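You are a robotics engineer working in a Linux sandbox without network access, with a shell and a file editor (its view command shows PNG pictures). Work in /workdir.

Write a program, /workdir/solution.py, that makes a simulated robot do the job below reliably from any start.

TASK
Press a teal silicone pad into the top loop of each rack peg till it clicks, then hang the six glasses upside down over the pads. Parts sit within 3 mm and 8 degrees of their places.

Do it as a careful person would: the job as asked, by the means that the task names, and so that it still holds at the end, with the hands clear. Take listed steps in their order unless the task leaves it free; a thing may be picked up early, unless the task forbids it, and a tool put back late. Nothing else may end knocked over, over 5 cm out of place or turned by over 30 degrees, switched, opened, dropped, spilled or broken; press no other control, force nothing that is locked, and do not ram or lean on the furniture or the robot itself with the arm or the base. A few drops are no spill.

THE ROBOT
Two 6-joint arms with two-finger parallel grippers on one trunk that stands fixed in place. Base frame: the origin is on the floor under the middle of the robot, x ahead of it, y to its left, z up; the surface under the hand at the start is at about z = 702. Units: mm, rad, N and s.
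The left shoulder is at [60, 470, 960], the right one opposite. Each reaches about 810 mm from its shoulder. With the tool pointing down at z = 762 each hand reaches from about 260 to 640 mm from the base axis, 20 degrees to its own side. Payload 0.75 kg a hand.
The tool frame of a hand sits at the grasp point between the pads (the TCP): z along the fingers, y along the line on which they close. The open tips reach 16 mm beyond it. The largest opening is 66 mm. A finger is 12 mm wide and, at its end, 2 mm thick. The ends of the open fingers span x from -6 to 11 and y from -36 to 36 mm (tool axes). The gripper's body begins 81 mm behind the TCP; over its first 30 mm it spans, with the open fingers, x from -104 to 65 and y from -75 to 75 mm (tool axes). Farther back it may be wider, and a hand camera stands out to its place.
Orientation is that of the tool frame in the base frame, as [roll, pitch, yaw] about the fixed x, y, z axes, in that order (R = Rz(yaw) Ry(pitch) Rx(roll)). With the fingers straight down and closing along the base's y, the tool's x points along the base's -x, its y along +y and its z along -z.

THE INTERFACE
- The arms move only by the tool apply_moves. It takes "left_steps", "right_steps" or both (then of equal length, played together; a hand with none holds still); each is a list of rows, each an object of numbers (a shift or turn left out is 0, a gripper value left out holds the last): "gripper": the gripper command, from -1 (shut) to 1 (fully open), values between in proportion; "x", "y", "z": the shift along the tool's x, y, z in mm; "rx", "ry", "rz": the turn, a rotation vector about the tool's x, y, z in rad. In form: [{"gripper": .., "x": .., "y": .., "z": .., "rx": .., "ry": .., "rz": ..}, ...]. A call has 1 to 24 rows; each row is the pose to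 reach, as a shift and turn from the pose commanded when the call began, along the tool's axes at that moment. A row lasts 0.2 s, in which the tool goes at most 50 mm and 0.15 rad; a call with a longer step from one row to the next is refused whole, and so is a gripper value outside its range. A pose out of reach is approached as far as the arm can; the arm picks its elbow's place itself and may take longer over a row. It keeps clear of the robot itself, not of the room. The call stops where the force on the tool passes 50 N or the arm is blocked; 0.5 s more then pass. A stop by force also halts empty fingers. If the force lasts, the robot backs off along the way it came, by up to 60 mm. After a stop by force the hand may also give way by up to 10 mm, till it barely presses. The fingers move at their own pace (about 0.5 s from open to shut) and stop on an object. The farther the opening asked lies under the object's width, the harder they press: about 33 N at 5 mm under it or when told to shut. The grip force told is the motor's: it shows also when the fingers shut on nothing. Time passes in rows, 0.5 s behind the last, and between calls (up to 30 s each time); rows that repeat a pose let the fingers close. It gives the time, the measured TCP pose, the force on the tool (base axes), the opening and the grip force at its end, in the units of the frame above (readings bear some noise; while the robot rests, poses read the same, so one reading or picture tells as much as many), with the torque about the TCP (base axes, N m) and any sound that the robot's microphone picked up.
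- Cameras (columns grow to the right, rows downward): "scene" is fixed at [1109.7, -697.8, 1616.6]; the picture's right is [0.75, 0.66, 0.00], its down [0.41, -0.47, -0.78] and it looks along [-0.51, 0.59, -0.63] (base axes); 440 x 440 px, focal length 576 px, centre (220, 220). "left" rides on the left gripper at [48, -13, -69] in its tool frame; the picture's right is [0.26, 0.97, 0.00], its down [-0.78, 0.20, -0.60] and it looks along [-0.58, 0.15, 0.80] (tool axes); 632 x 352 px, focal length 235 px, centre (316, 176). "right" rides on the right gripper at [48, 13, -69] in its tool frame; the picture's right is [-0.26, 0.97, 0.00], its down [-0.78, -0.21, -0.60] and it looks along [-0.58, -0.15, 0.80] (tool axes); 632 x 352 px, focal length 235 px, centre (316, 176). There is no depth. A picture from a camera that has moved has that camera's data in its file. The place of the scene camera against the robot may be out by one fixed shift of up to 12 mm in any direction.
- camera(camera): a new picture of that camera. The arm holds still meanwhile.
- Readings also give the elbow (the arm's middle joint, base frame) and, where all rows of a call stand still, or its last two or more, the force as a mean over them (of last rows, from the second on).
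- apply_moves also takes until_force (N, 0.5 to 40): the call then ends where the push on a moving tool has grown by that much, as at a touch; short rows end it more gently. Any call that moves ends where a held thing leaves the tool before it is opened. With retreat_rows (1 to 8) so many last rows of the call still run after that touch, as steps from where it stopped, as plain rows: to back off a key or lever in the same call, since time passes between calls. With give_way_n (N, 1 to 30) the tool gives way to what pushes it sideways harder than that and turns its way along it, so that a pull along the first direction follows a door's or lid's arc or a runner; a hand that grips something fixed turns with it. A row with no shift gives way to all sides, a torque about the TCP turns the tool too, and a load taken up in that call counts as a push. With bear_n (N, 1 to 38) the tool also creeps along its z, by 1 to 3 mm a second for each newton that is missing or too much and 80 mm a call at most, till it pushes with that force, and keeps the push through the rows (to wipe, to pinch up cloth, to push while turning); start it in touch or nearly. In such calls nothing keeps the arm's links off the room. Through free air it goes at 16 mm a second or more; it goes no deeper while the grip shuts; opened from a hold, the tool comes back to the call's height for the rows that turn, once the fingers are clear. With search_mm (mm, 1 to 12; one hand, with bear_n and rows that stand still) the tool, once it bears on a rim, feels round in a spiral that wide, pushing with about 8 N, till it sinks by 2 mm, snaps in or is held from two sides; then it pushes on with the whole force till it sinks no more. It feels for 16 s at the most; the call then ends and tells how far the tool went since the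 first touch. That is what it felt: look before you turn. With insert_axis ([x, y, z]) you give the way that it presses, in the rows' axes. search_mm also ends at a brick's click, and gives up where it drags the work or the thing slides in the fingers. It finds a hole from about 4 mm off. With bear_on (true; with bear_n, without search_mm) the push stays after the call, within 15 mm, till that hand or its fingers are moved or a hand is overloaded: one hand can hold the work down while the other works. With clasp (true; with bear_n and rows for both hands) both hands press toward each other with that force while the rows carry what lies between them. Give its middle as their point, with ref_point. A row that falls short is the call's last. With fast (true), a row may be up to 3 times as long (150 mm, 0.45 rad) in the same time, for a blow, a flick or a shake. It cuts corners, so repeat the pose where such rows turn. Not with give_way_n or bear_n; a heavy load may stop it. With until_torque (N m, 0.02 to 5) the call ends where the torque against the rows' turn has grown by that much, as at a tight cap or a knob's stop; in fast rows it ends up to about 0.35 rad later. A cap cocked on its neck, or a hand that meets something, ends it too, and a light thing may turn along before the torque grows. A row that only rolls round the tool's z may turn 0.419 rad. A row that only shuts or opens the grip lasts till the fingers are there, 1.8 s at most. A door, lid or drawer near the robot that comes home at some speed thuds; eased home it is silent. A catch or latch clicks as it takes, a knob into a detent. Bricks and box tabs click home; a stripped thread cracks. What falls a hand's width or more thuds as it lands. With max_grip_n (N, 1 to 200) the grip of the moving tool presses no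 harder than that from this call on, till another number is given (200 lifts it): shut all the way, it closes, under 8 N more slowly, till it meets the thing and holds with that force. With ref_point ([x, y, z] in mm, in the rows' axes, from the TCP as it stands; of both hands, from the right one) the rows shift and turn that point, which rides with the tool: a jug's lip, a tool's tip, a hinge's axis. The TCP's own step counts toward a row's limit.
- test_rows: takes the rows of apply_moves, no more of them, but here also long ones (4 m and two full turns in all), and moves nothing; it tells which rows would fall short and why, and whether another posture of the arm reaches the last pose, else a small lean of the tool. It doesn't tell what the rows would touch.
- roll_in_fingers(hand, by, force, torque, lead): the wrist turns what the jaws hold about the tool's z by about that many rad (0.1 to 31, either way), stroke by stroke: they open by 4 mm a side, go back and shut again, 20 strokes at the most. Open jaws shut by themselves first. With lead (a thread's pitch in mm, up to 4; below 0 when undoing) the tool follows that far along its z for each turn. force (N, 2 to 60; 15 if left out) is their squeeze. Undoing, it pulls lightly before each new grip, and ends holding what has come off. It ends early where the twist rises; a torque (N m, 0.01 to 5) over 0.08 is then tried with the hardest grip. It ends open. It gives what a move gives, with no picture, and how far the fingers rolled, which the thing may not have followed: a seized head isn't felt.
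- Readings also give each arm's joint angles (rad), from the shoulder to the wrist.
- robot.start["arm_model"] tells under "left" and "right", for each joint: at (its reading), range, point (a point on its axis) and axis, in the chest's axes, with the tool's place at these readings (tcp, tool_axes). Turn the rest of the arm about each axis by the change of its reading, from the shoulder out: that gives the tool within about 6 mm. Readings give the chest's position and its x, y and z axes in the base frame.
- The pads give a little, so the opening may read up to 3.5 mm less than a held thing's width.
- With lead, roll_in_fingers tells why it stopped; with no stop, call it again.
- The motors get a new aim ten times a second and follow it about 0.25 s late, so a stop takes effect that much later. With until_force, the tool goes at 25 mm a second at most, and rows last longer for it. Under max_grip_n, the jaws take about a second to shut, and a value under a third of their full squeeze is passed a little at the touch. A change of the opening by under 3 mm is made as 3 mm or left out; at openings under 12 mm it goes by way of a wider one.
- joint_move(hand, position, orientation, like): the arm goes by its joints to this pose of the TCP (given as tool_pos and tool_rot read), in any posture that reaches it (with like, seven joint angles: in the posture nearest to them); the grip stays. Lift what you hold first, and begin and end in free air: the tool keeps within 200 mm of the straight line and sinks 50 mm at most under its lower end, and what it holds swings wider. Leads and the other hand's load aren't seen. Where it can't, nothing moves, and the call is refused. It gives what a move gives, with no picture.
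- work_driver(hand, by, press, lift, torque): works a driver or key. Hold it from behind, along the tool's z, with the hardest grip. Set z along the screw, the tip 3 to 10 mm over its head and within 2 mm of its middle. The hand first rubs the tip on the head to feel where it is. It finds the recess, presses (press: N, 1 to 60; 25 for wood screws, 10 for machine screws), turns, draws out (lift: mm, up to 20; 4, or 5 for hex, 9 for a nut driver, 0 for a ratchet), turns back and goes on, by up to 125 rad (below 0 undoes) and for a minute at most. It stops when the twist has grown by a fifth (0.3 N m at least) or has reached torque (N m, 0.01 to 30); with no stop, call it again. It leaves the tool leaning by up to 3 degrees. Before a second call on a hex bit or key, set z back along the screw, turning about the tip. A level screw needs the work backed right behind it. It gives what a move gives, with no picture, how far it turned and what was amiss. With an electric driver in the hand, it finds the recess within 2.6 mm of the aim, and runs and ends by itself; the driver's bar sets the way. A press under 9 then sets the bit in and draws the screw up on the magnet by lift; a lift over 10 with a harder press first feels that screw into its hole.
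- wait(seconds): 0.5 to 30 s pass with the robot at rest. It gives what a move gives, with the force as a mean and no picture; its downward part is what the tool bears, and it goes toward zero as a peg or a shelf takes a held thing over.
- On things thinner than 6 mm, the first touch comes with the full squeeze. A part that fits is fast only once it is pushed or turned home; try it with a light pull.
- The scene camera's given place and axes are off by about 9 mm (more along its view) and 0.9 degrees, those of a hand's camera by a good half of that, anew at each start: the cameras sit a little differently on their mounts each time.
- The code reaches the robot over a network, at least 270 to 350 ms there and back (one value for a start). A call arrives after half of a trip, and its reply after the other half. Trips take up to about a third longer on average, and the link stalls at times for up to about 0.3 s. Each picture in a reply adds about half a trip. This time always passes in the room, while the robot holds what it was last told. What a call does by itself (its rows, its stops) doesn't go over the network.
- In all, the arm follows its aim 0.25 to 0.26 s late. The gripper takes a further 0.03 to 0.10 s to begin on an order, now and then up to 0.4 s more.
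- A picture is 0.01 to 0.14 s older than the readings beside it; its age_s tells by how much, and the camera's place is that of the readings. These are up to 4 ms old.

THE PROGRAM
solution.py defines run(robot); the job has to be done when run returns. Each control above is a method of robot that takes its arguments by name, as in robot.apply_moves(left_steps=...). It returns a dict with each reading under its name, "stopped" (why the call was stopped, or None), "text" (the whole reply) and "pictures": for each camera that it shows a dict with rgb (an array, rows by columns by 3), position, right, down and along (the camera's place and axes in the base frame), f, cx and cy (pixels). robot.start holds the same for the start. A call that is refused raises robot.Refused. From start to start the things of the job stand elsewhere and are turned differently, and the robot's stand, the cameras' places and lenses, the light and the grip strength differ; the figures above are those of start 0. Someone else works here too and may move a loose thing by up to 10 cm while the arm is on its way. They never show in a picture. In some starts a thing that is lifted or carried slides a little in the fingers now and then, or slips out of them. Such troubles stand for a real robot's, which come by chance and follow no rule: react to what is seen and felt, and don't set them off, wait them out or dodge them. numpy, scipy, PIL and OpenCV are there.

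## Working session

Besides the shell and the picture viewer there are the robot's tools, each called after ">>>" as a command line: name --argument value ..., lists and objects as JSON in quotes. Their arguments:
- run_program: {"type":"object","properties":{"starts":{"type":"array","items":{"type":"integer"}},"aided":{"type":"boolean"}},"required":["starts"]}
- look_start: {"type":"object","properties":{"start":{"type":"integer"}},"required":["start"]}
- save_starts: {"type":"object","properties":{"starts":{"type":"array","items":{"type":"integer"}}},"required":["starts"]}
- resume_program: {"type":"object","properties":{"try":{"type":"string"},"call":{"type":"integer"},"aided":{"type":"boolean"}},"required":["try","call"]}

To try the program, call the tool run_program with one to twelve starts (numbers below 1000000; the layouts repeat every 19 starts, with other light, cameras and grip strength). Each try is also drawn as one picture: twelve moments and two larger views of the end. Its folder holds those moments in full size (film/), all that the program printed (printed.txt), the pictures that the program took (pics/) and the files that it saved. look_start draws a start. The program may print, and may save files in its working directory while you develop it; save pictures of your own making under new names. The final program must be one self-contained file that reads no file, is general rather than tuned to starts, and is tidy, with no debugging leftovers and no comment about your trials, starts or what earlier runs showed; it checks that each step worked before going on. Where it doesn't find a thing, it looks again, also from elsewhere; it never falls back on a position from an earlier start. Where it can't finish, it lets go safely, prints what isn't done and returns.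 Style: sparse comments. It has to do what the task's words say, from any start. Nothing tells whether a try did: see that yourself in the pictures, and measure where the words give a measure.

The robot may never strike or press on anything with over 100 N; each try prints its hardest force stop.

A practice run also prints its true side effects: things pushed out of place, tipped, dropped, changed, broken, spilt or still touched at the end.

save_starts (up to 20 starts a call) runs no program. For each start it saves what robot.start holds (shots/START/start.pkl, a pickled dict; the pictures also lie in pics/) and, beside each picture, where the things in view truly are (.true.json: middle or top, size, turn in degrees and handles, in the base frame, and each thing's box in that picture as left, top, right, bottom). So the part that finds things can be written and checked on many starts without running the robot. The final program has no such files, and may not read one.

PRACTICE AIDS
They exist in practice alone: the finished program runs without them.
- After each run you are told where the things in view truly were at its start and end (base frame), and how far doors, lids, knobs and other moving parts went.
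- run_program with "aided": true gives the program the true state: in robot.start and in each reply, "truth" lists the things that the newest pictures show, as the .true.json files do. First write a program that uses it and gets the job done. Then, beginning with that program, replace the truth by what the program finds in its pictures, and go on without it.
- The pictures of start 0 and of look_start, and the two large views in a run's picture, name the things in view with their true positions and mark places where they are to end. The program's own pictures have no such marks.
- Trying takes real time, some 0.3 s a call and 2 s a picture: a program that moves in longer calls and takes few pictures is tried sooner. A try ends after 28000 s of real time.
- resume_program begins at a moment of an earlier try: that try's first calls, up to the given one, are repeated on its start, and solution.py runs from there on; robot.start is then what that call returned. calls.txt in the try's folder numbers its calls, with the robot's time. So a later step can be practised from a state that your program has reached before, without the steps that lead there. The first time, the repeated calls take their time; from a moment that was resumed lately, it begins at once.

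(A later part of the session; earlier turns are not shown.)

```bash
cd /workdir && cat src/z_run.py src/h_cell.py && cat t/e30.py && cat debug.py
```

```text
# ---- The job

def hang_next_glass(cell, failures):
    free = [peg for peg in PEG_ORDER if peg not in cell.hung]
    if not free:
        return all(inspect_peg(cell, peg) for peg in PEG_ORDER)
    if cell.right.glass is None:
        if failures and inspect_peg(cell, free[0]):  # a glass that slipped may have fallen onto its peg
            return False
        fetch_glass(cell, failures)
    if cell.right.glass is not None:
        hang_glass(cell, free[0])
    return False


def fetch_glass(cell, failures):
    """Gets a glass into the right hand, or else a step nearer to that."""
    if cell.glasses:
        arm = take_glass(cell, np.argsort(nearest(cell.glasses, SHOULDER["left"]))[failures % len(cell.glasses)])
        if arm is cell.left and angle_between(arm.tool[:3, 2], -Z) < 24 * DEG:
            hand_over(cell)
        else:
            set_aside(cell, arm)
    elif failures and cell.fallen:
        retrieve_glass(cell, cell.fallen.pop(failures % len(cell.fallen)))
    else:
        raise Failed("a glass wasn't found")


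def empty_hands(cell, keep_glass=False):
    for arm in cell.arms.values():
        if arm.width < 1.2:
            arm.pad = arm.glass = None
        if arm.pad is not None or arm.glass is not None and not (keep_glass and arm.holds_foot):
            set_aside(cell, arm)


def recover(cell):
    near = cell.arms[cell.at_work or "right"].tool[:3, 3]
    empty_hands(cell, keep_glass=True)
    with suppress(Failed):
        cell.seek_rack()
    if cell.right.glass is None:
        cell.survey(near=near)


def persist(cell, step):
    """Repeats a step till it reports the end. After a failure the table is looked over anew."""
    failures = 0
    for _ in range(40):
        SAVE(cell, step.__name__)
        try:
            if failures:
                recover(cell)
            if step(cell, failures):
                return
            failures = 0
        except Failed as reason:
            LOG('FAILED', reason)
            failures += 1
            if failures > 6:
                raise
    raise Failed("the work doesn't come to an end")


def fill_rack(cell, views):
    cell.survey(views)
    for step in (clear_way, bring_rack, fit_next_pad, hang_next_glass):
        persist(cell, step)


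def park(cell):
    for arm in cell.arms.values():
        cell.travel(arm, rest_pose(arm))


def succeeds(stage, *arguments):
    try:
        stage(*arguments)
    except Failed as reason:
        print("Broke off a step:", reason)
        return False
    return True


def work(cell):
    """The rack is drawn near to be filled. Things that it hems in there can be got at once it is back in its place."""
    first_views, cell.home = cell.calibrate(), cell.rack
    LOG(gauge(cell))
    for views in (first_views, []):
        filled = succeeds(fill_rack, cell, views)
        succeeds(empty_hands, cell)
        persist(cell, return_rack)
        if filled:
            break


def run(robot):
    cell = Cell(robot)
    succeeds(work, cell)
    succeeds(park, cell)
    LOG('END', np.array(list(cell.hung.values())))
    FINAL()
    missing = {"pads aren't in": 6 - len(cell.padded), "glasses aren't hung": 6 - len(cell.hung),
               "glasses may hang off the middle of their pads": sum(off > 3 for off in cell.hung.values())}
    for what, count in missing.items():
        if count:
            print(f"Not done: {count} {what}")
    if cell.home is not None and norm((cell.home - cell.rack)[:2, 3]) > 45:
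        print("Not done: the rack isn't back in its place")
# ---- The work cell: what stands where, and how the arms get about in it

def view_poses(arm, eye, target):
    """Tool poses with the camera at eye and the target in the part of the picture that the fingers leave free."""
    return frame_along(unit(np.subtract(target, eye)), eye) @ turn(2, SPINS) @ turn(0, -0.34) @ inv(arm.eye)


def off_rack(racks, spots):
    """How far spots on the table lie outside the rack's base."""
    return norm(np.maximum(np.abs(place(inv(racks), spots)[..., :2]) - (55, 100), 0)) - 32


def nearest(spots, others):
    """For each spot, the level distance to the nearest of the others."""
    gaps = np.asarray(spots)[..., None, :2] - np.reshape(others, (-1, 3))[:, :2]
    return norm(gaps).min(-1, initial=1e3)


def opens_up(gaps, path, slope, enough):
    """Whether a gap is wide enough all along a path; it may narrow toward both ends."""
    wanted = np.minimum(gaps[0] + slope * norm(path - path[0]), gaps[-1] + slope * norm(path - path[-1]))
    return (gaps > np.minimum(wanted - 15 * slope, enough)).all()


def rest_pose(arm):
    s = MIRROR[arm.side]
    return pose(aim(s * 20 * DEG, 80 * DEG), (330, -s * 380, 1080))


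class Cell:
    def __init__(self, robot):
        self.arms = {side: Arm(robot, side) for side in SIDES}
        self.left, self.right = self.arms.values()
        self.estimate = Estimate(self.arms)
        self.pads, self.glasses, self.fallen = [], [], []
        self.padded, self.hung = set(), {}  # pegs with a pad; pegs with a glass, and by how much it is off
        self.at_work = self.home = self.way = None
        self.drift = np.array([0.8, 0.2, 0])  # what makes up for a glass's shift as the fingers let go of it

    rack = property(lambda self: self.estimate.rack)
    table = property(lambda self: self.estimate.table)
    size = property(lambda self: self.estimate.size)

    def seat(self, peg):
        """The middle of a seated pad's top, in the rack's frame."""
        return self.size * (LOOPS[peg] + SEATED * Z)

    def hanging(self, peg):
        return shift(self.seat(peg) + self.size * GLASS_BASE * Z) @ turn(0, np.pi)

    def obstacles(self, arm, but=None):
        pad, glass = pad_points(self.size)[:48:6], self.size * GLASS_POINTS
        fixed = [self.size * RACK_POINTS] + [self.seat(peg) + pad for peg in self.padded]
        fixed += [place(self.hanging(peg), glass) for peg in self.hung if peg != but]
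        other = self.left if arm is self.right else self.right
        hand = [hand_corners(other.width)] + ([] if other.glass is None else [place(other.glass, glass)])
        stays_at = rest_pose(other) if self.at_work == other.side else other.tool
        return np.vstack([place(self.rack, np.vstack(fixed)), place(stays_at, np.vstack(hand))]
                         + [spot + pad for spot in self.pads] + [spot + glass for spot in self.glasses]
                         + [place(lying, glass) for lying in self.fallen])

    def room(self, arm, tools, width=OPEN, points=None):
        """The clearance at each of these poses; minus infinity out of reach."""
        room, reached = np.full(len(tools), -np.inf), arm.leeway(tools) > 0.03
        if reached.any():
            points = self.obstacles(arm) if points is None else points
            room[reached] = clearance(arm, arm.inverse(tools[reached]), points, self.table, width)
        return room

    def choose(self, arm, tools, room, cost=0, least=3, plenty=25):
        """The index of the pose that is clear, easy on the joints and near the arm's posture, or None."""
        turning = np.nan_to_num(np.abs(arm.inverse(tools) - arm.q)[:, 3:].sum(1))
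        merit = np.minimum(room, plenty) + 60 * np.minimum(arm.leeway(tools), 0.35) - 1.5 * turning - cost
        return int(np.argmax(np.where(room >= least, merit, -np.inf))) if room.max() >= least else None

    def choose_low(self, arm, tools, width, cost=0):
        """The best of these poses that can also be come at from straight above, or None."""
        room = np.minimum(self.room(arm, tools, width), self.room(arm, shift(60 * Z) @ tools, width))
        best = self.choose(arm, tools, room, cost)
        return None if best is None else tools[best]

    def travel(self, arm, tool, width=None):
        """Goes to a pose, over a detour where the direct way isn't clear."""
        if self.at_work not in (arm.side, None):
            idle, self.at_work = self.arms[self.at_work], None
            self.travel(idle, rest_pose(idle))
        self.at_work = arm.side
        ends, points, random = np.array([arm.tool, tool]), self.obstacles(arm), np.random.default_rng(1)
        goal, width = arm.inverse(tool), width if arm.pad is None and arm.glass is None else None
        if np.isnan(goal).any():
            raise Failed(f"the {arm.side} arm can't reach")
        outline = np.vstack([hand_corners(OPEN)] + ([] if arm.glass is None else [place(arm.glass, GLASS_POINTS)]))
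        for effort in np.linspace(0, 1, 300):
            level = ends[:, 2, 3].min() + random.uniform(0, 400 * effort ** 0.2)
            vias = arm.inverse(shift(np.outer(np.maximum(level - ends[:, 2, 3], 0), Z)) @ ends)
            vias = np.where(np.isnan(vias), [arm.q, goal], vias)
            vias += effort * random.random() * random.normal([0, -0.4, 0, 0, 0, 0], 0.5, (2, 6))
            stops = [arm.q, *np.clip(vias, LOWEST, HIGHEST), goal]
            path = np.vstack([np.linspace(a, b, 16) for a, b in zip(stops, stops[1:])])
            room = clearance(arm, path, points, self.table, max(arm.width, width or 0), arm.glass)
            tools = arm.forward(path)
            tips, height = place(tools, TIP), place(tools, outline)[..., 2].min(1) - self.table
            if opens_up(room, tips, 0.2, max(30 - 43 * effort, 9)) and opens_up(height, tips[:, :2], 0.5, 130):
                LOG('   detour', effort) if effort > 0.3 else 0
                return arm.follow(arm.pace(path, 200 if arm.glass is None else 150), width=width)
        raise Failed(f"the {arm.side} arm finds no clear way")

    def view(self, arm, eye, target, roll=None):
        """A picture of the target from this place, or None where the hand can't go."""
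        tools = view_poses(arm, eye, target)
        q = np.nan_to_num(arm.inverse(tools))
        cost = 5 * np.abs(q[:, 3]) + (0 if roll is None else 20 * np.abs(q[:, 5] - roll))
        best = self.choose(arm, tools, self.room(arm, tools), cost, least=20)
        if best is None:
            return None
        self.travel(arm, tools[best], width=OPEN)
        return arm.look()

    def view_down(self, target, height):
        arm = self.left if target[1] > 0 else self.right
        out = (target - SHOULDER[arm.side]) * [1, 1, 0]
        return self.view(arm, target - unit(out) * max(norm(out) - 470, 0) + height * Z, target)

    def sight_rack(self, arm, view, slid=3.0):
        """Updates the estimate. Returns the rack's pose, as this very picture has it if it shows enough."""
        self.estimate.loosen(slid)
        sighting = self.estimate.sight(arm, view.rgb, 60 if self.hung else 27)
        if sighting is None:
            return self.rack
        self.estimate.absorb([sighting])
        return arm.camera @ inv(pose(sighting[2], self.size * sighting[2][:3, 3]))

    def find_rack_by_pads(self, view):
        """Hung glasses hide the rack's wires, but the pads show through them."""
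        unseen = np.pad(view.hidden[9:-9, 9:-9], 9, constant_values=True)
        sure = np.float32(teal(view.rgb) > 0.15) * ~unseen
        likely = np.where(unseen, np.float32(0.15), sure)
        inner, outer = (np.vstack([self.seat(peg) + ring(radius, 0, 8) for peg in self.padded]) for radius in (10, 24))

        def score(racks, sigma):
            cameras = inv(racks) @ view.camera
            return (sample(blur(likely, sigma), project(cameras, inner))
                    - sample(blur(sure, sigma), project(cameras, outer))).mean(1)

        span = 144 if self.right.glass is None else 48
        steps = grid([0], [0], SPINS[29:44], np.arange(-span, span + 1, 8), np.arange(-span, span + 1, 8), [0])
        rough = self.rack @ twist(steps[np.argmax(score(self.rack @ twist(steps), 5) - 2e-4 * norm(steps))])
        step = search([lambda d, s=s: score(rough @ twist(d), s) for s in (5, 4, 3, 3)], (0, 0, 0.04, 4, 4, 0))
        rack = rough @ twist(step)
        LOG('  by pads', untwist(inv(self.rack) @ rack) * [57, 57, 57, 1, 1, 1], score(rack[None], 2))
        KEEP('bypads', view=view, rack=rack, size=self.size)
        if score(rack[None], 2)[0] < 0.45:
            return False
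        self.estimate.put(rack)
        self.sight_rack(self.right, view)
        return True

    def seek_rack(self):
        for eye in ((-130, -90, 430), (-230, -130, 426), (-160, -250, 446), (-200, 0, 400))[not self.hung:]:
            middle, up = self.rack[:3, 3], 20 if self.hung and self.right.glass is None else 100
            view = self.view(self.right, np.maximum(middle + eye, (280, -400, 0)), middle + up * Z, roll=0)
            if view and (self.find_rack_by_pads(view) if self.hung else self.estimate.find_rack(self.right, view.rgb)):
                TRUE('glass rack', self.rack[:3, 3] + 114.5 * Z)
                return view
        raise Failed("the rack wasn't found")

    def shows_pad(self, view, peg):
        disc = project(inv(self.rack) @ view.camera, self.seat(peg) + ring(12, -3, 24))
        LOG('  shows', sample(np.float32(teal(view.rgb) > 0.25), disc[None]).mean())
        return sample(np.float32(teal(view.rgb) > 0.25), disc[None]).mean() > 0.6

    def fit_camera(self, arm):
        best = 0
        for x, y in ((330, 330), (400, 470), (300, 200)):
            spot = np.array([x, -MIRROR[arm.side] * y, 1000])
            arm.swing(pose(aim(heading_of(spot - SHOULDER[arm.side]), 115 * DEG), spot))
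            widths, pictures = zip(*[(arm.grip(width), arm.look().rgb) for width in (26, 46, OPEN)])
            eye, quality = fit_eye(arm.side, pictures, widths)
            LOG('eye', arm.side, untwist(inv(nominal_eye(arm.side)) @ eye) * [1000, 1000, 1000, 1, 1, 1], quality)
            if quality > best:
                best, arm.eye, self.estimate.eyes[arm.side] = quality, eye, eye
            if best > 0.7:
                break
        arm.swing(rest_pose(arm))

    def calibrate(self):
        """Looks at the rack from many postures, which fixes its pose and the arms' errors. Returns the views."""
        estimate, sightings, views = self.estimate, [], []
        for arm in self.arms.values():
            self.fit_camera(arm)
        self.seek_rack()
        prior = estimate.mean.copy(), estimate.cov + np.diag(np.r_[100, 100, 0, 1, np.zeros(37)] ** 2)
        for arm in (self.right, self.left):
            for bearing, away, up, roll in ((0, 260, 400, 0), (-35, 230, 330, 0), (-10, 260, 290, 0),
                                            (0, 130, 400, 1.5), (40, 260, 400, 1.5), (-30, 200, 400, 2.8),
                                            (30, 230, 370, -1.5), (0, 150, 400, -2.8)):
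                middle = self.rack[:3, 3]
                way = heading_of(SHOULDER[arm.side] - middle) + MIRROR[arm.side] * bearing * DEG
                view = self.view(arm, middle + [away * np.cos(way), away * np.sin(way), up], middle + 100 * Z, roll)
                sighting = view and estimate.sight(arm, view.rgb, 50)
                if sighting:
                    sightings.append(sighting)
                    views.append((arm, arm.q, view))
                    estimate.absorb(sightings, prior)
            if sum(sighting[0] == arm.side for sighting in sightings) < 3:
                raise Failed(f"the {arm.side} camera doesn't make out the rack")
        LOG('rack', estimate.mean[:3], estimate.mean[3] / DEG, self.size * 100, 'zero', estimate.mean[5:11] / DEG, estimate.mean[23:29] / DEG)
        return [view._replace(camera=arm.forward(q) @ arm.eye) for arm, q, view in views]

    def spot_loose_pads(self, views):
        seats, spots, found = place(self.rack, [self.seat(peg) for peg in range(6)]), [], []
        for view in views:
            eye = view.camera[:3, 3]
            spots += [spot for spot, share in spot_pads(view, self.table, self.size) if 0.45 < share < 1.35
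                      and all(norm(np.cross(seats[peg] - eye, unit(spot - eye))) > 25 for peg in self.padded)]
        spots = np.reshape(spots, (-1, 3))
        while len(spots):
            gaps = norm(spots[:, None] - spots)
            gaps = gaps[np.argmax((gaps < 12).sum(1))]
            found.append(np.median(spots[gaps < 12], 0))
            spots = spots[gaps > 28]
        return found

    def spot_loose_glasses(self, views):
        found = spot_glasses(views, (200, -500), (900, 750), self.table, self.size)
        return [spot for spot, score in found if score > 0.32 and off_rack(self.rack, spot) > 22]

    def fallen_glasses(self, views):
        """Looks closely at grainy spots that nothing accounts for. Gives the poses of glasses that lie still there."""
        for spot in spot_grainy(views, self.table):
            if nearest(spot, self.glasses) > 55 and off_rack(self.rack, spot) > 25 and self.view_down(spot + 40 * Z, 230):
                for _ in range(40):
                    before, view = spot, self.arms[self.at_work].look()
                    spot, glass, quality = fit_fallen_glass(view, spot, self.size)
                    if quality < 0.5 or norm(spot - before) < 2:
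                        break
                if quality > 0.5 and nearest(spot, self.glasses) > 65:
                    yield glass

    def survey(self, views=(), near=(300, 0, 0)):
        """Looks over the table from more and more places, till all loose pads and glasses are found."""
        views, wanted = list(views), (6 - len(self.padded), 6 - len(self.hung))
        targets = grid([270, 450, 650], [-430, -230, -30, 130, 320, 510], [self.table + 50])
        targets = targets[np.argsort(nearest(targets, near))]
        for group in [[]] + np.array_split(targets, 6):
            views += filter(None, [self.view_down(target, 340) for target in group])
            pads, glasses = self.spot_loose_pads(views), self.spot_loose_glasses(views) if views else []
            if len(pads) >= wanted[0] and len(glasses) >= wanted[1]:
                break
        self.pads, self.glasses = pads[:wanted[0]], glasses[:wanted[1]]
        self.fallen = list(itertools.islice(self.fallen_glasses(views), wanted[1] - len(self.glasses)))
        LOG('survey', len(views), 'pads', np.reshape(pads, (-1, 3))[:, :2].round().tolist(), 'glasses', np.reshape(glasses, (-1, 3))[:, :2].round().tolist())
def _run(robot):
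    cell=LOAD(robot,'068_start12',673); cell.home=cell.way[0]; cell.seek_rack(); FINAL()
    old=Arm.follow
    def follow(self,path,loaded=False,rest=2,width=None):
        old(self,path,loaded,rest,width)
        if loaded and self.width<12:
            robot.camera(camera=self.side); LOG('     rack',[(t['centre'],t['yaw'],t['tilt']) for t in things('glass rack')],[place(inv(_S['W']@pose(turn(2,(t['yaw']+90)*DEG),(*t['centre'][:2],696))),self.tool[:3,3]) for t in things('glass rack')],self.width)
    Arm.follow=follow
    succeeds(persist,cell,return_rack); park(cell); FINAL()
import pickle as _pk, os as _os
np.set_printoptions(precision=2,suppress=True,linewidth=200)
_S=dict(n=0,t=0,last=None,robot=None,quiet=False)
def LOG(*a):
    if _S['quiet']: return
    a=[round(float(v),2) if isinstance(v,(float,np.floating)) else v for v in a]
    if _S['robot'] is None: print(*a); return
    with open('log.txt','a') as f: print('%d %.0f'%(_S['n'],_S['t']),*a,file=f)
def KEEP(tag,**k):
    if _S['robot'] is None: return
    with open('keep.pkl','ab') as f: _pk.dump(dict({a:tuple(b) if isinstance(b,View) else b for a,b in k.items()},tag=tag,n=_S['n'],truth=things(),W=_S.get('W')),f)
def SAVE(cell,tag=''):
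    robots={s:a.robot for s,a in cell.arms.items()}
    for a in cell.arms.values(): a.robot=None
    n=_S['n']; _pk.dump(dict(vars(cell),arms={s:vars(a) for s,a in cell.arms.items()},left=0,right=0,estimate={k:v for k,v in vars(cell.estimate).items() if k!='arms'},_W=_S.get('W')),open('state_%d.pkl'%n,'wb')); LOG('SAVED',n,tag)
    for s,a in cell.arms.items(): a.robot=robots[s]
def LOAD(robot,folder,n,cls=None):
    d=_pk.load(open('/workdir/runs/%s/state_%d.pkl'%(folder,n),'rb')); _S['n']=n; robot.start=robot.wait(seconds=.5); cell=(cls or Cell)(robot)
    for s,a in cell.arms.items(): vars(a).update(d['arms'][s],robot=robot); a.read(robot.start)
    vars(cell.estimate).update(d['estimate']); _S['W']=d['_W']
    vars(cell).update({k:v for k,v in d.items() if k not in ('arms','left','right','estimate','_W')}); return cell
def gauge(cell):
    t=_S['robot'].start.get('truth')
    if not t: return
    t=[x for x in (t['things'] if isinstance(t,dict) else t) if x['name']=='glass rack'][0]; _S['W']=cell.rack@inv(pose(turn(2,(t['yaw']+90)*DEG),(*t['centre'][:2],t['foot_top_z'][0]))); LOG('gauge',_S['W'][:3,3],heading_of(_S['W'][:3,0])/DEG,'size',t['size'][0]/2.62)
def things(name=''):
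    t=(_S['last'] or {}).get('truth') or []; t=t['things'] if isinstance(t,dict) else t
    return [x for x in t if name in x['name']]
def TRUE(name,near,tag=''):
    L=things(name)
    if L:
        W=_S.get('W',np.eye(4)); t=min(L,key=lambda t:norm(place(W,t['centre'])-near)); LOG('  true',tag,name,t['centre'],'est-true',near-place(W,t['centre']),'tilt',t['tilt'],'yaw',t.get('yaw')); return t
def kept(folder):
    out=[]
    with open(folder+'/keep.pkl','rb') as f:
        while True:
            try: out.append(_pk.load(f))
            except EOFError: return out
class Spy:
    def __init__(s,r): s._r=r; s.start=r.start; s.Refused=r.Refused; _S['robot']=s; _S['last']=r.start
    def __getattr__(s,k):
        def f(**kw):
            _S['n']+=1; r=getattr(s._r,k)(**kw); _S['t']=r.get('time',_S['t'])
            if r.get('pictures'):
                _S['last']=r; _S['rack']=things('glass rack') or _S.get('rack'); _S['pads']=(_S.get('pads',[])+[t['centre'] for t in things('silicone') if t['centre'][2]>850])
            if k=='apply_moves' and _S.get('trace'):
                with open('trace.pkl','ab') as f: _pk.dump((_S['n'],kw,{a:b for a,b in r.items() if a not in('pictures','truth','text')}),f)
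            if r.get('stopped') or r.get('heard'): LOG('  !',r.get('stopped'),r.get('heard'))
            for key in r:
                if 'reach' in key: LOG('  !',key,r[key])
            return r
        return f
if 'run' in globals():
    _run=run
    def run(robot): _run(Spy(robot))
VERBOSE=False
def draw(rgb,uv,box=None,k=2,gamma=.7,r=1.):
    x0,y0,x1,y1=box or (0,0,rgb.shape[1],rgb.shape[0])
    im=cv2.warpAffine((255*(rgb/255.)**gamma).astype(np.uint8),np.array([[k,0,(.5-x0)*k-.5],[0,k,(.5-y0)*k-.5]],float),(int((x1-x0)*k),int((y1-y0)*k)),flags=cv2.INTER_CUBIC)
    for U,c in zip(uv if isinstance(uv,list) else [uv],((255,0,0),(0,255,0),(0,120,255),(255,255,0))):
        for u in U.reshape(-1,2): cv2.circle(im,tuple(np.round(((u-[x0,y0]+.5)*k-.5)*16).clip(-99999,99999).astype(int).tolist()),int(16*r),c,-1,cv2.LINE_AA,4)
    return im
def CHECK(peg,seen,off):
    G=things('embossed'); W=_S.get('W')
    if not G or W is None or not _S.get('pads'): return
    g=min(G,key=lambda t:norm((place(W,t['centre'])-seen[:3,3])[:2])); p=min(_S['pads'][::-1],key=lambda p:round(norm(np.subtract(p,g['centre'])[:2])/30))
    d=(W[:3,:3]@np.subtract(p,g['centre'])*[1,1,0])@seen[:3,:2]
    LOG('  TRUEOFF',peg,d,'err',None if off is None else off@seen[:3,:2]-d,'tilt',g['tilt'],'rack',[(*t['centre'][:2],t['yaw']) for t in things('glass rack')])
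def FINAL():
    r=_S['robot']
    if not _S.get('W') is not None: return
    T={}
    for cam in ('scene','right','left'):
        r.camera(camera=cam)
        for t in things(): T[t['name'],tuple(t['centre'])]=t
    G=np.array([t['centre'] for t in T.values() if 'emboss' in t['name'] and t['centre'][2]>800]); R=[t for t in T.values() if t['name']=='glass rack'] or _S.get('rack')
    if len(G)<6 or not R: return LOG('FINAL',len(G),R)
    R=R[0]; best=None
    for yaw in R['yaw']+90+np.linspace(-.6,.6,7):
        g=place(inv(pose(turn(2,yaw*DEG),R['centre'])),G); L=LOOPS*R['size'][0]/262
        d=(g[np.argmin(norm((g[None]-L[:,None])[...,:2]),1)]-L)[:,:2]
        if best is None or (d**2).sum()<(best**2).sum(): best=d
    LOG('FINAL',best.round(1).tolist(),'max',norm(best).max(),'tilts',sorted(t['tilt'] for t in T.values() if 'emboss' in t['name'])[0])
```

```bash
cd /workdir && cat src/k_glasses.py src/i_pads.py
```

```text
# ---- Handling glasses. They are wider than the fingertips open, so the left hand takes them by the wall, and the
# right hand by the foot, slantwise and deep between its fingers, where these stand farther apart.

PEG_ORDER = (1, 4, 0, 2, 3, 5)
PINCH_HEIGHT = 94.0
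FOOT_HOLD = shift([-19.4, 0, -32]) @ turn(1, -25 * DEG) @ shift(-11 * Z)


def rim_grips(cell, spot):
    """Tool poses that pinch an upright glass's wall, and how far each of them leans along it, camera up."""
    spin, lean, flip = grid(SPINS[::2], np.array([0, 18, 30, 40, 50, 60]) * DEG, [np.pi / 2, -np.pi / 2]).T
    wall = shift(spot) @ turn(2, spin) @ shift(cell.size * np.array([39.6, 0, PINCH_HEIGHT])) @ turn(1, np.pi + 0.07)
    inset = np.c_[np.full(len(lean), -1.5), 0 * lean, 6 * np.sin(lean) - 4]
    return wall @ turn(2, flip) @ turn(1, lean) @ shift(inset), lean


def find_rim(cell, arm, spot, least):
    """Where a hand's camera sees a glass stand, near a spot, or None."""
    view = arm.look()
    found = spot_glasses([view], spot - 110, spot + 110, cell.table, cell.size, 0.75, 0)
    LOG('  rim', spot, [(f[0] - spot, round(float(f[1]), 2)) for f in found[:2]])
    KEEP('rim', view=view, guess=shift(spot), size=cell.size, table=cell.table)
    return next((other for other, score in found if score > least and nearest(other, cell.glasses) > 50), None)


def go_over_glass(cell, spot):
    """Brings a hand over a glass. Returns its arm and the tool pose that pinches the glass's wall."""
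    tools, lean = rim_grips(cell, spot)
    for arm in (cell.left, cell.right):
        grip = cell.choose_low(arm, tools, 30, 50 * lean)
        if grip is not None:
            LOG('glass', spot, arm.side, 'lean', angle_between(grip[:3, 2], -Z) / DEG)
            cell.travel(arm, shift(60 * Z) @ grip, width=OPEN)
            return arm, grip
    raise Failed("a glass stands where no hand can get at it")


def take_glass(cell, index):
    """Lifts a glass by its wall. Returns the arm that holds it."""
    spot = cell.glasses.pop(index)
    for _ in range(3):
        arm, grip = go_over_glass(cell, spot)
        seen = find_rim(cell, arm, spot, 0.27)
        if seen is None:
            raise Failed("a glass isn't where it was seen")
        moved, spot = seen - spot, seen
        if norm(moved) < 12:
            break
    else:
        raise Failed("a glass isn't made out")
    grip = shift(moved) @ grip
    TRUE('embossed', spot + 52 * Z)
    with arm.dip():
        for height in (32, 1.5):
            arm.line(shift(height * Z) @ grip, speed=50, width=30)
            seen = find_rim(cell, arm, spot, 0.2)
            if seen is not None and norm(seen - spot) > 8:
                raise Failed("a glass has moved")
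        arm.settle(grip, (2.5, 1.2, 2))
        arm.glass = inv(arm.tool) @ shift(spot)
        arm.glass[1, 3] = place(inv(grip), spot)[1]
        arm.grip(0)
    LOG('  pinch', arm.width)
    if arm.width < 1.2:
        raise Failed("a glass wasn't gripped")
    return arm


def plan_handover(cell, held):
    """Where the left hand offers the glass, level under its fingers and low, and how the right hand comes at it."""
    left, right, pinch = cell.left, cell.right, heading_of(inv(held)[:3, 3])
    x, y, heading, dip, spin = grid([280, 320, 370], [0, 60, 120], [70, 90, 110], [-15, 0, 15], SPINS[::3]).T
    for up in (170, 205, 250, 320, 400):
        offers = pose(aim(heading * DEG, dip * DEG, np.pi - pinch), np.c_[x, y, np.full(len(x), cell.table + up)])
        poses = [(right, offers @ turn(2, spin) @ shift(-back * Z) @ inv(FOOT_HOLD)) for back in (0, 50, 100)]
        poses.append((left, offers @ inv(held)))
        ease = np.min([arm.leeway(tools) for arm, tools in poses], 0)
        twisted = np.nan_to_num(np.abs(right.inverse(poses[0][1])[:, [3, 5]]).sum(1))
        order = np.argsort(0.03 * twisted - np.minimum(ease, 0.45))[:(ease > 0.3).sum()]
        for some in np.array_split(order, 8):
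            room = np.min([cell.room(arm, tools[some]) for arm, tools in poses], 0)
            for best in some[room > 35]:
                LOG('handover', x[best], y[best], up, heading[best], dip[best], ease[best], left.inverse(poses[3][1][best]), right.inverse(poses[0][1][best]))
                return offers[best], spin[best]
    raise Failed("there is no room to hand a glass over")


def find_foot(cell, glass):
    """Comes at an offered glass along its axis, looking as it goes. Returns the glass's pose."""
    arm, views = cell.right, []
    for back in (100, 70, 35):
        arm.line(glass @ shift(-back * Z) @ inv(FOOT_HOLD), speed=60)
        views.append(arm.look())
        KEEP('offer', view=views[-1], guess=glass, size=cell.size)
        for share in (back / 90, 0.35):
            spread = share * np.array([0.06, 0.06, 0.001, 3, 3, 3])
            glass, quality = fit_glass(views, glass, spread, cell.size, pivot=PINCH_HEIGHT)
        LOG('  foot', back, untwist(inv(arm.tool @ FOOT_HOLD @ shift(back * Z)) @ glass) * [57, 57, 57, 1, 1, 1], quality)
        if quality < 0.36:
            raise Failed("an offered glass isn't made out")
    return glass


def grip_foot(cell, glass):
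    arm = cell.right
    for back in (16, 0):
        tool = glass @ shift(-back * Z) @ inv(FOOT_HOLD)
        arm.line(tool, speed=30)
        arm.settle(tool, (1.6, 1, 1.6 + back / 8), FOOT_HOLD)
    LOG('  at', untwist(inv(arm.tool @ FOOT_HOLD) @ glass) * [57, 57, 57, 1, 1, 1])
    if not 55 < arm.grip(0) < OPEN - 0.8:
        LOG('  width', arm.width)
        arm.release(OPEN)
        raise Failed("the right hand doesn't get hold of a glass")
    arm.glass = FOOT_HOLD


def hand_over(cell):
    left, right = cell.left, cell.right
    offer, spin = plan_handover(cell, left.glass)
    cell.travel(left, offer @ inv(left.glass))
    LOG('  offered', left.width)
    glass, cell.at_work = left.tool @ left.glass @ turn(2, spin), None
    cell.travel(right, glass @ shift(-100 * Z) @ inv(FOOT_HOLD), width=OPEN)
    with right.dip(-glass[:3, 2]):
        grip_foot(cell, find_foot(cell, glass))
        left.release(24)
    cell.at_work = left.side


def check_glass(cell, view):
    arm = cell.right
    seen, quality = fit_glass([view], arm.tool @ arm.glass, (0.015, 0.04, 0.001, 2, 0.3, 1), cell.size)
    LOG('  held', untwist(inv(arm.tool @ FOOT_HOLD) @ seen) * [57, 57, 57, 1, 1, 1], quality, arm.width)
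    KEEP('ingrip', view=view, guess=arm.tool @ arm.glass, size=cell.size, spread=(0.015, 0.04, 0.001, 2, 0.3, 1))
    if arm.width < 50:
        raise Failed("a glass has left the right hand")
    arm.glass = inv(arm.tool) @ seen
    return seen


def go_over_peg(cell, peg, hold, height):
    """Brings the right hand over a peg, a little outward, where the fingertips can pass the rack's handle.
    Returns how the glass will hang, in the rack's frame."""
    arm, (x, y, _) = cell.right, LOOPS[peg]
    places = cell.hanging(peg) @ turn(2, np.pi * (x > 0) + SPINS / 4)
    tools = cell.rack @ places @ inv(hold)
    room = cell.room(arm, tools, points=cell.obstacles(arm, but=peg))
    best = cell.choose(arm, tools, room, 8 * np.abs(SPINS / 4) - 5 * np.clip(room, -3, 12), least=-3)
    if best is None:
        raise Failed("a peg is out of reach")
    LOG('hang', peg, SPINS[best] / 4 / DEG, room[best], arm.leeway(tools[best]))
    cell.travel(arm, cell.rack @ shift([7 * np.sign(x), 0.035 * y, height]) @ places[best] @ inv(hold), OPEN)
    return places[best]


def let_go_at(cell, peg, glass):
    arm = cell.right
    arm.rise(3, speed=20)
    arm.settle(shift(1.8 * Z) @ glass @ shift(cell.drift) @ inv(arm.glass), (0.6, 0.6, 1), arm.glass)
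    LOG('  drop', (inv(glass) @ arm.tool @ arm.glass)[:3, 3], cell.drift[:2])
    cell.hung[peg] = np.inf
    arm.release(OPEN)
    arm.rise(35, speed=40)


def centre_glass(cell, peg, glass, limits):
    """From just above a peg, takes its glass up again and again till it is no farther off its pad than the limit.
    Returns the pose that it should have."""
    arm = cell.right
    for limit in limits + (np.inf,):
        view = arm.look()
        KEEP('hung', view=view, guess=glass, size=cell.size, spread=(0.02, 0.02, 0.001, 2, 2, 2))
        seen, _ = fit_glass([view], glass, (0.005, 0.005, 0.001, 9, 9, 1), cell.size)
        seen, quality = fit_glass([view], seen, (0.02, 0.02, 0.001, 2, 2, 2), cell.size)
        off = pad_under(view, seen, cell.size) if quality > 0.35 else None
        LOG('  hung', seen[:3, 3] - glass[:3, 3], seen[:2, 2] / DEG, quality, 'off', None if off is None else off @ seen[:3, :2])
        CHECK(peg, seen, off)
        if off is None and peg in cell.hung:
            raise Failed("a hung glass isn't made out")
        if off is None:
            break
        if cell.hung.get(peg) == np.inf:
            cell.drift = np.clip(cell.drift + 0.5 * np.clip(off @ seen[:3, :3], -3, 3), -3, 3)
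        cell.hung[peg], glass = norm(off), pose(glass, seen[:3, 3] + off)
        if norm(off) < limit:
            break
        grip_foot(cell, seen)
        del cell.hung[peg]
        check_glass(cell, arm.look())
        let_go_at(cell, peg, glass)
    return glass


def hang_glass(cell, peg):
    """Hangs the glass in the right hand over a pad."""
    arm = cell.right
    for _ in range(3):
        held, hanging = arm.glass, go_over_peg(cell, peg, arm.glass, 120)
        view = arm.look()
        check_glass(cell, view)
        if norm((arm.glass - held)[:3, 3]) < 2.5:
            break
    goal = cell.sight_rack(arm, view) @ hanging
    with arm.dip():
        entered, past_handle = shift(np.outer([-40, -78], Z)) @ arm.tool
        arm.line(entered, speed=50)
        if arm.tool[2, 3] > entered[2, 3] + 8:
            raise Failed("a glass catches on the way to its pad")
        arm.line(past_handle, shift(12 * Z) @ goal @ inv(arm.glass), speed=70)
        arm.lower(goal @ inv(arm.glass))
        LOG('  down', (arm.tool @ arm.glass)[:3, 3] - goal[:3, 3], (arm.forward(arm.goal) @ arm.glass)[2, 3] - goal[2, 3], arm.force)
        view = arm.look()
        glass = check_glass(cell, view)
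        off = pad_under(view, glass, cell.size)
        LOG('  off', off)
        arm.relax()
        if norm((glass - goal)[:3, 3]) > 10:
            raise Failed("a glass doesn't come to rest on its pad")
        goal = goal if off is None else pose(goal, glass[:3, 3] + off)
        let_go_at(cell, peg, goal)
        goal = centre_glass(cell, peg, goal, (1.5, 1.5, 1.7, 1.9, 2.1))
    LOG('  nudged', (goal - cell.rack @ hanging)[:2, 3])
    if norm((goal - cell.rack @ hanging)[:2, 3]) > 4:
        cell.seek_rack()


def inspect_peg(cell, peg):
    """Centres the glass on a peg if need be. Tells whether there is one."""
    hanging = go_over_peg(cell, peg, FOOT_HOLD, 120)
    with cell.right.dip():
        cell.right.rise(-82)
        centre_glass(cell, peg, cell.rack @ hanging, (2.1, 2.0, 2.2, 2.5))
    return peg in cell.hung
# ---- Setting things aside

def in_the_way(way, spots, margin):
    gaps = off_rack(way, spots)
    return gaps.min(0) < np.minimum(margin, gaps[0] - 1)


def pad_can_stay(way, spots, margin=0):
    gaps, hemmed_in = off_rack(way, spots) - margin, np.maximum(255 - spots[..., 0], 0)
    return (gaps.min(0) > 45) & (gaps[-1] > 60 + hemmed_in) & (nearest(spots, SHOULDER["right"]) < 575 - margin)


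def free_spots(cell):
    """Spots on the strip of table next to the robot, well in from its edges."""
    spots = grid(np.arange(258, 420, 11), np.arange(-601, 600, 11), [cell.table])
    x, y, _ = spots.T
    spots = spots[(x > 172 + 0.23 * np.abs(y)) & (x < 490 + 0.3 * y) & (place(inv(cell.way[0]), spots)[:, 1] < 420)]
    return spots[(nearest(spots, cell.pads) > 62) & (nearest(spots, cell.glasses) > 120)]


def pad_places(cell, arm):
    """Spots for a held pad, each with the tool poses that set it down as near upright as can be."""
    spots = free_spots(cell)
    spots = spots[pad_can_stay(cell.rack[None], spots, 15)]
    lasting = pad_can_stay(cell.way[np.argmin(apart(cell.way, cell.rack)):], spots, 15)
    tilt = np.ceil((angle_between(arm.pad[:3, 2], -Z) - 55 * DEG) / (np.pi / 2)) * np.pi / 2
    for spot in spots[np.argsort(spots[:, 0] + 0.5 * np.abs(spots[:, 1] + 200) - 1000 * lasting)]:
        pads = resting_pad(cell, spot, SPINS, -tilt * np.sign(arm.pad[0, 2]))
        if tilt:
            next_grips = cap_grips(cell, pads[0], heading_of(pads[:, :3, 2]), STEEP)
            pads = pads[(cell.room(arm, next_grips, 52) > 10) & (arm.leeway(next_grips) > 0.25)]
        if len(pads):
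            yield spot + cell.size * PAD_HEIGHT * Z, pads @ inv(arm.pad)


def glass_places(cell, arm):
    spots = free_spots(cell)
    spots = spots[off_rack(cell.way, spots).min(0) > 100]
    stance = shift(cell.size * GLASS_HEIGHT * Z) @ turn(0, np.pi) if arm.holds_foot else np.eye(4)
    for spot in spots[np.argsort(nearest(spots, cell.left.tool[:3, 3]))]:
        yield spot, shift(spot) @ turn(2, SPINS) @ stance @ inv(arm.glass)


def set_aside(cell, arm):
    """Sets what the hand holds on a free spot next to the robot, off the rack's way."""
    places, things = (glass_places, cell.glasses) if arm.pad is None else (pad_places, cell.pads)
    width = np.clip(arm.width + 17, 30, OPEN)
    for spot, tools in places(cell, arm):
        tool = cell.choose_low(arm, tools, width)
        if tool is not None:
            LOG('aside', spot, 'lean', angle_between(tool[:3, 2], -Z) / DEG)
            cell.travel(arm, shift(60 * Z) @ tool)
            with arm.dip():
                arm.line(shift(6 * Z) @ tool, speed=70)
                arm.line(shift(-1.5 * Z) @ tool, speed=15)
                arm.release(width)
            return things.append(spot)
    raise Failed("there is no free place on the table")


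# ---- Handling pads. One that has fallen over is righted by quarter turns, from one steep lean to the other.

STEEP = 41 * DEG


def resting_pad(cell, spot, heading, tilt):
    height = cell.table + cell.size * np.interp(abs(tilt), (0, np.pi / 2, np.pi), (10, 16.75, 6))
    return shift([*spot[:2], height]) @ turn(2, heading) @ turn(1, tilt) @ shift(6 * cell.size * Z)


def find_pad(cell, view, spot):
    """The pose of a pad on the table, upright, on its edge or upside down, and how well it fits."""
    def fit(heading, tilt, spread=(0.002, 0.002, 0.002, 4, 4, 0.3)):
        return fit_pad(view, resting_pad(cell, spot, heading, tilt), spread, cell.size)

    seen, quality = fit(0, 0)
    if quality < 0.6:
        return max((fit(heading, np.pi / 2, (0.3, 0.002, 0.002, 0.3, 4, 4)) for heading in SPINS[::9]),
                   key=lambda f: f[1])
    return fit(0, np.pi) if shows_plug(view, seen, cell.size) else (seen, quality)


def cap_grips(cell, pad, spin, lean):
    middle = np.maximum(place(pad, -6 * cell.size * Z), (-np.inf, -np.inf, cell.table + 8))
    return shift(middle) @ turn(2, spin) @ turn(1, np.pi + lean) @ shift(3 * Z - TIP)


def go_over_pad(cell, pad):
    """Brings a hand over a pad. Returns its arm and the tool pose that takes the pad across its cap."""
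    spins = SPINS[::2] if abs(pad[2, 2]) > 0.5 else heading_of(pad[:3, 2]) + np.array([0, np.pi])
    leans = [0, STEEP] + ([15 * DEG, -15 * DEG, 30 * DEG] if pad[2, 2] > 0.5 else [])
    tools = cap_grips(cell, pad, *grid(spins, leans).T)
    for arm in (cell.right, cell.left):
        grip = cell.choose_low(arm, tools, 52, 50 * angle_between(tools[:, :3, 2], -pad[:3, 2]))
        if grip is not None:
            cell.travel(arm, shift(60 * Z) @ grip, width=52)
            return arm, grip
    raise Failed("a pad lies where no hand can get at it")


def check_pad(cell, arm, view):
    seen, quality = fit_pad(view, arm.tool @ arm.pad, (0.002, 0.002, 0.002, 2.5, 0.7, 1.5), cell.size)
    LOG('  held', untwist(inv(arm.tool @ arm.pad) @ seen)[3:], quality, arm.width)
    KEEP('held', view=view, seen=seen, size=cell.size)
    if quality < 0.5 or arm.width < 20:
        raise Failed("a pad doesn't sit right between the fingers")
    arm.pad = inv(arm.tool) @ seen
    return arm.pad


def lift_pad(cell, arm, pad, grip):
    with arm.dip():
        arm.line(shift(25 * Z) @ grip, shift(1.5 * Z) @ grip, speed=70)
        arm.settle(grip, (0.9, 1.8, 0.9))
        view = arm.look()
        seen, quality = fit_pad(view, pad, (0.002, 0.002, 0.002, 1.5, 1.5, 1), cell.size)
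        LOG('  between', (seen - pad)[:3, 3], quality)
        KEEP('between', view=view, seen=seen, size=cell.size)
        if quality < 0.5 or norm((seen - pad)[:3, 3]) > 5:
            raise Failed("a pad has moved")
        held = inv(arm.tool) @ seen
        arm.pad = frame_along(unit(held[:3, 2] * [1, abs(pad[2, 2]), 1]), held[:3, 3] * [1, 0, 1])
        arm.grip(0)
        LOG('  gripped', arm.width)
    check_pad(cell, arm, arm.look())
    return arm


def take_pad(cell, index):
    """Lifts a loose pad. Returns the arm that holds it."""
    pad = resting_pad(cell, cell.pads.pop(index), 0, 0)
    for _ in range(4):
        arm, grip = go_over_pad(cell, pad)
        view, expected = arm.look(), pad
        spots = [spot for spot in cell.spot_loose_pads([view]) if nearest(spot, cell.pads) > 20] or [pad[:3, 3]]
        pad, quality = find_pad(cell, view, spots[np.argmin(nearest(spots, pad[:3, 3]))])
        moved = (pad - expected)[:3, 3]
        LOG('pad', arm.side, pad[:3, 3], moved, quality, 'lean', angle_between(grip[:3, 2], -Z) / DEG, pad[:3, 2] if pad[2, 2] < 0.5 else '')
        KEEP('pad', view=view, seen=pad, size=cell.size)
        if quality > 0.6 and norm(moved) < 12 and angle_between(pad[:3, 2], expected[:3, 2]) < 8 * DEG:
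            return lift_pad(cell, arm, pad, shift(moved) @ grip)
    raise Failed("a pad isn't where it was seen")


def take_pad_off_loop(cell, peg):
    pad = cell.rack @ shift(cell.seat(peg) + 4 * Z)
    arm, grip = go_over_pad(cell, pad)
    seen, _ = fit_pad(arm.look(), pad, (0.002, 0.002, 0.002, 4, 4, 0.3), cell.size)
    LOG('perched', (seen - pad)[:3, 3], _)
    return lift_pad(cell, arm, seen, shift((seen - pad)[:3, 3]) @ grip)


def push_home(arm, tool):
    """Touches down right over a pose, then presses harder and harder till there is a click or the fingers slide."""
    target, arm.heard = place(tool, TIP), ""
    for allowed in (1.2, 1.3, 1.5, 1.8, np.inf):
        arm.settle(shift(9.5 * Z) @ tool, (0.6, 0.6, 1.5))
        arm.line(shift(3 * Z) @ tool, speed=12, loaded=True)
        miss = (target - place(arm.tool, TIP)) * [1, 1, 0]
        LOG('   touch', place(arm.tool, TIP) - target)
        if norm(miss) < allowed:
            break
        tool = shift(miss / 2) @ tool
    heights = []
    for force in (5, 12, 19, 26, 33, 39):
        arm.push(tool, -force * Z)
        heights.append(place(arm.tool, TIP)[2])
        LOG('   push', force, place(arm.tool, TIP) - target, arm.force, arm.width)
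        if "snap" in arm.heard or heights[-1] < heights[0] - 2.5:
            break
    arm.push(arm.tool, -2 * Z)


def press_on_loop(cell, peg):
    """Presses the pad in the right hand into a peg's loop or, with the fingertips, the pad that lies there.
    Tells whether it clicked."""
    arm = cell.right
    held, width = (shift(TIP) @ turn(1, np.pi), 14) if arm.pad is None else (arm.pad, 46)
    seat = cell.seat(peg) + 0.8 * np.sign(LOOPS[peg, 0]) * X  # a pad tips over toward its loop's open side
    tool = cell.choose_low(arm, cell.rack @ shift(seat) @ turn(2, SPINS) @ inv(held), width)
    if tool is None:
        raise Failed("a peg is out of reach")
    seated = inv(cell.rack) @ tool @ held
    LOG('press', peg, width)
    cell.travel(arm, shift(60 * Z) @ tool, width)
    with arm.dip():
        arm.line(shift(14 * Z) @ tool, speed=60)
        view = arm.look()
        held = held if arm.pad is None else check_pad(cell, arm, view)
        with suppress(Failed):
            push_home(arm, cell.sight_rack(arm, view) @ seated @ inv(held))
        arm.release(width)
    view = arm.look()
    cell.sight_rack(arm, view)
    if not cell.shows_pad(view, peg) and not cell.shows_pad(cell.seek_rack(), peg):
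        raise Failed("a pad doesn't stay in its loop")
    return "snap" in arm.heard


def fit_next_pad(cell, failures):
    if len(cell.padded) == 6:
        return True
    peg = min(set(range(6)) - cell.padded)
    if failures and cell.shows_pad(cell.seek_rack(), peg):
        arm = take_pad_off_loop(cell, peg)
    elif cell.pads:
        arm = take_pad(cell, failures % len(cell.pads))
    else:
        raise Failed("a pad wasn't found")
    if arm is cell.left or angle_between(arm.pad[:3, 2], -Z) > 20 * DEG:
        set_aside(cell, arm)
    elif any(press_on_loop(cell, peg) for _ in range(2)):
        cell.padded.add(peg)
    else:
        raise Failed("a pad doesn't click in")
    return False
```

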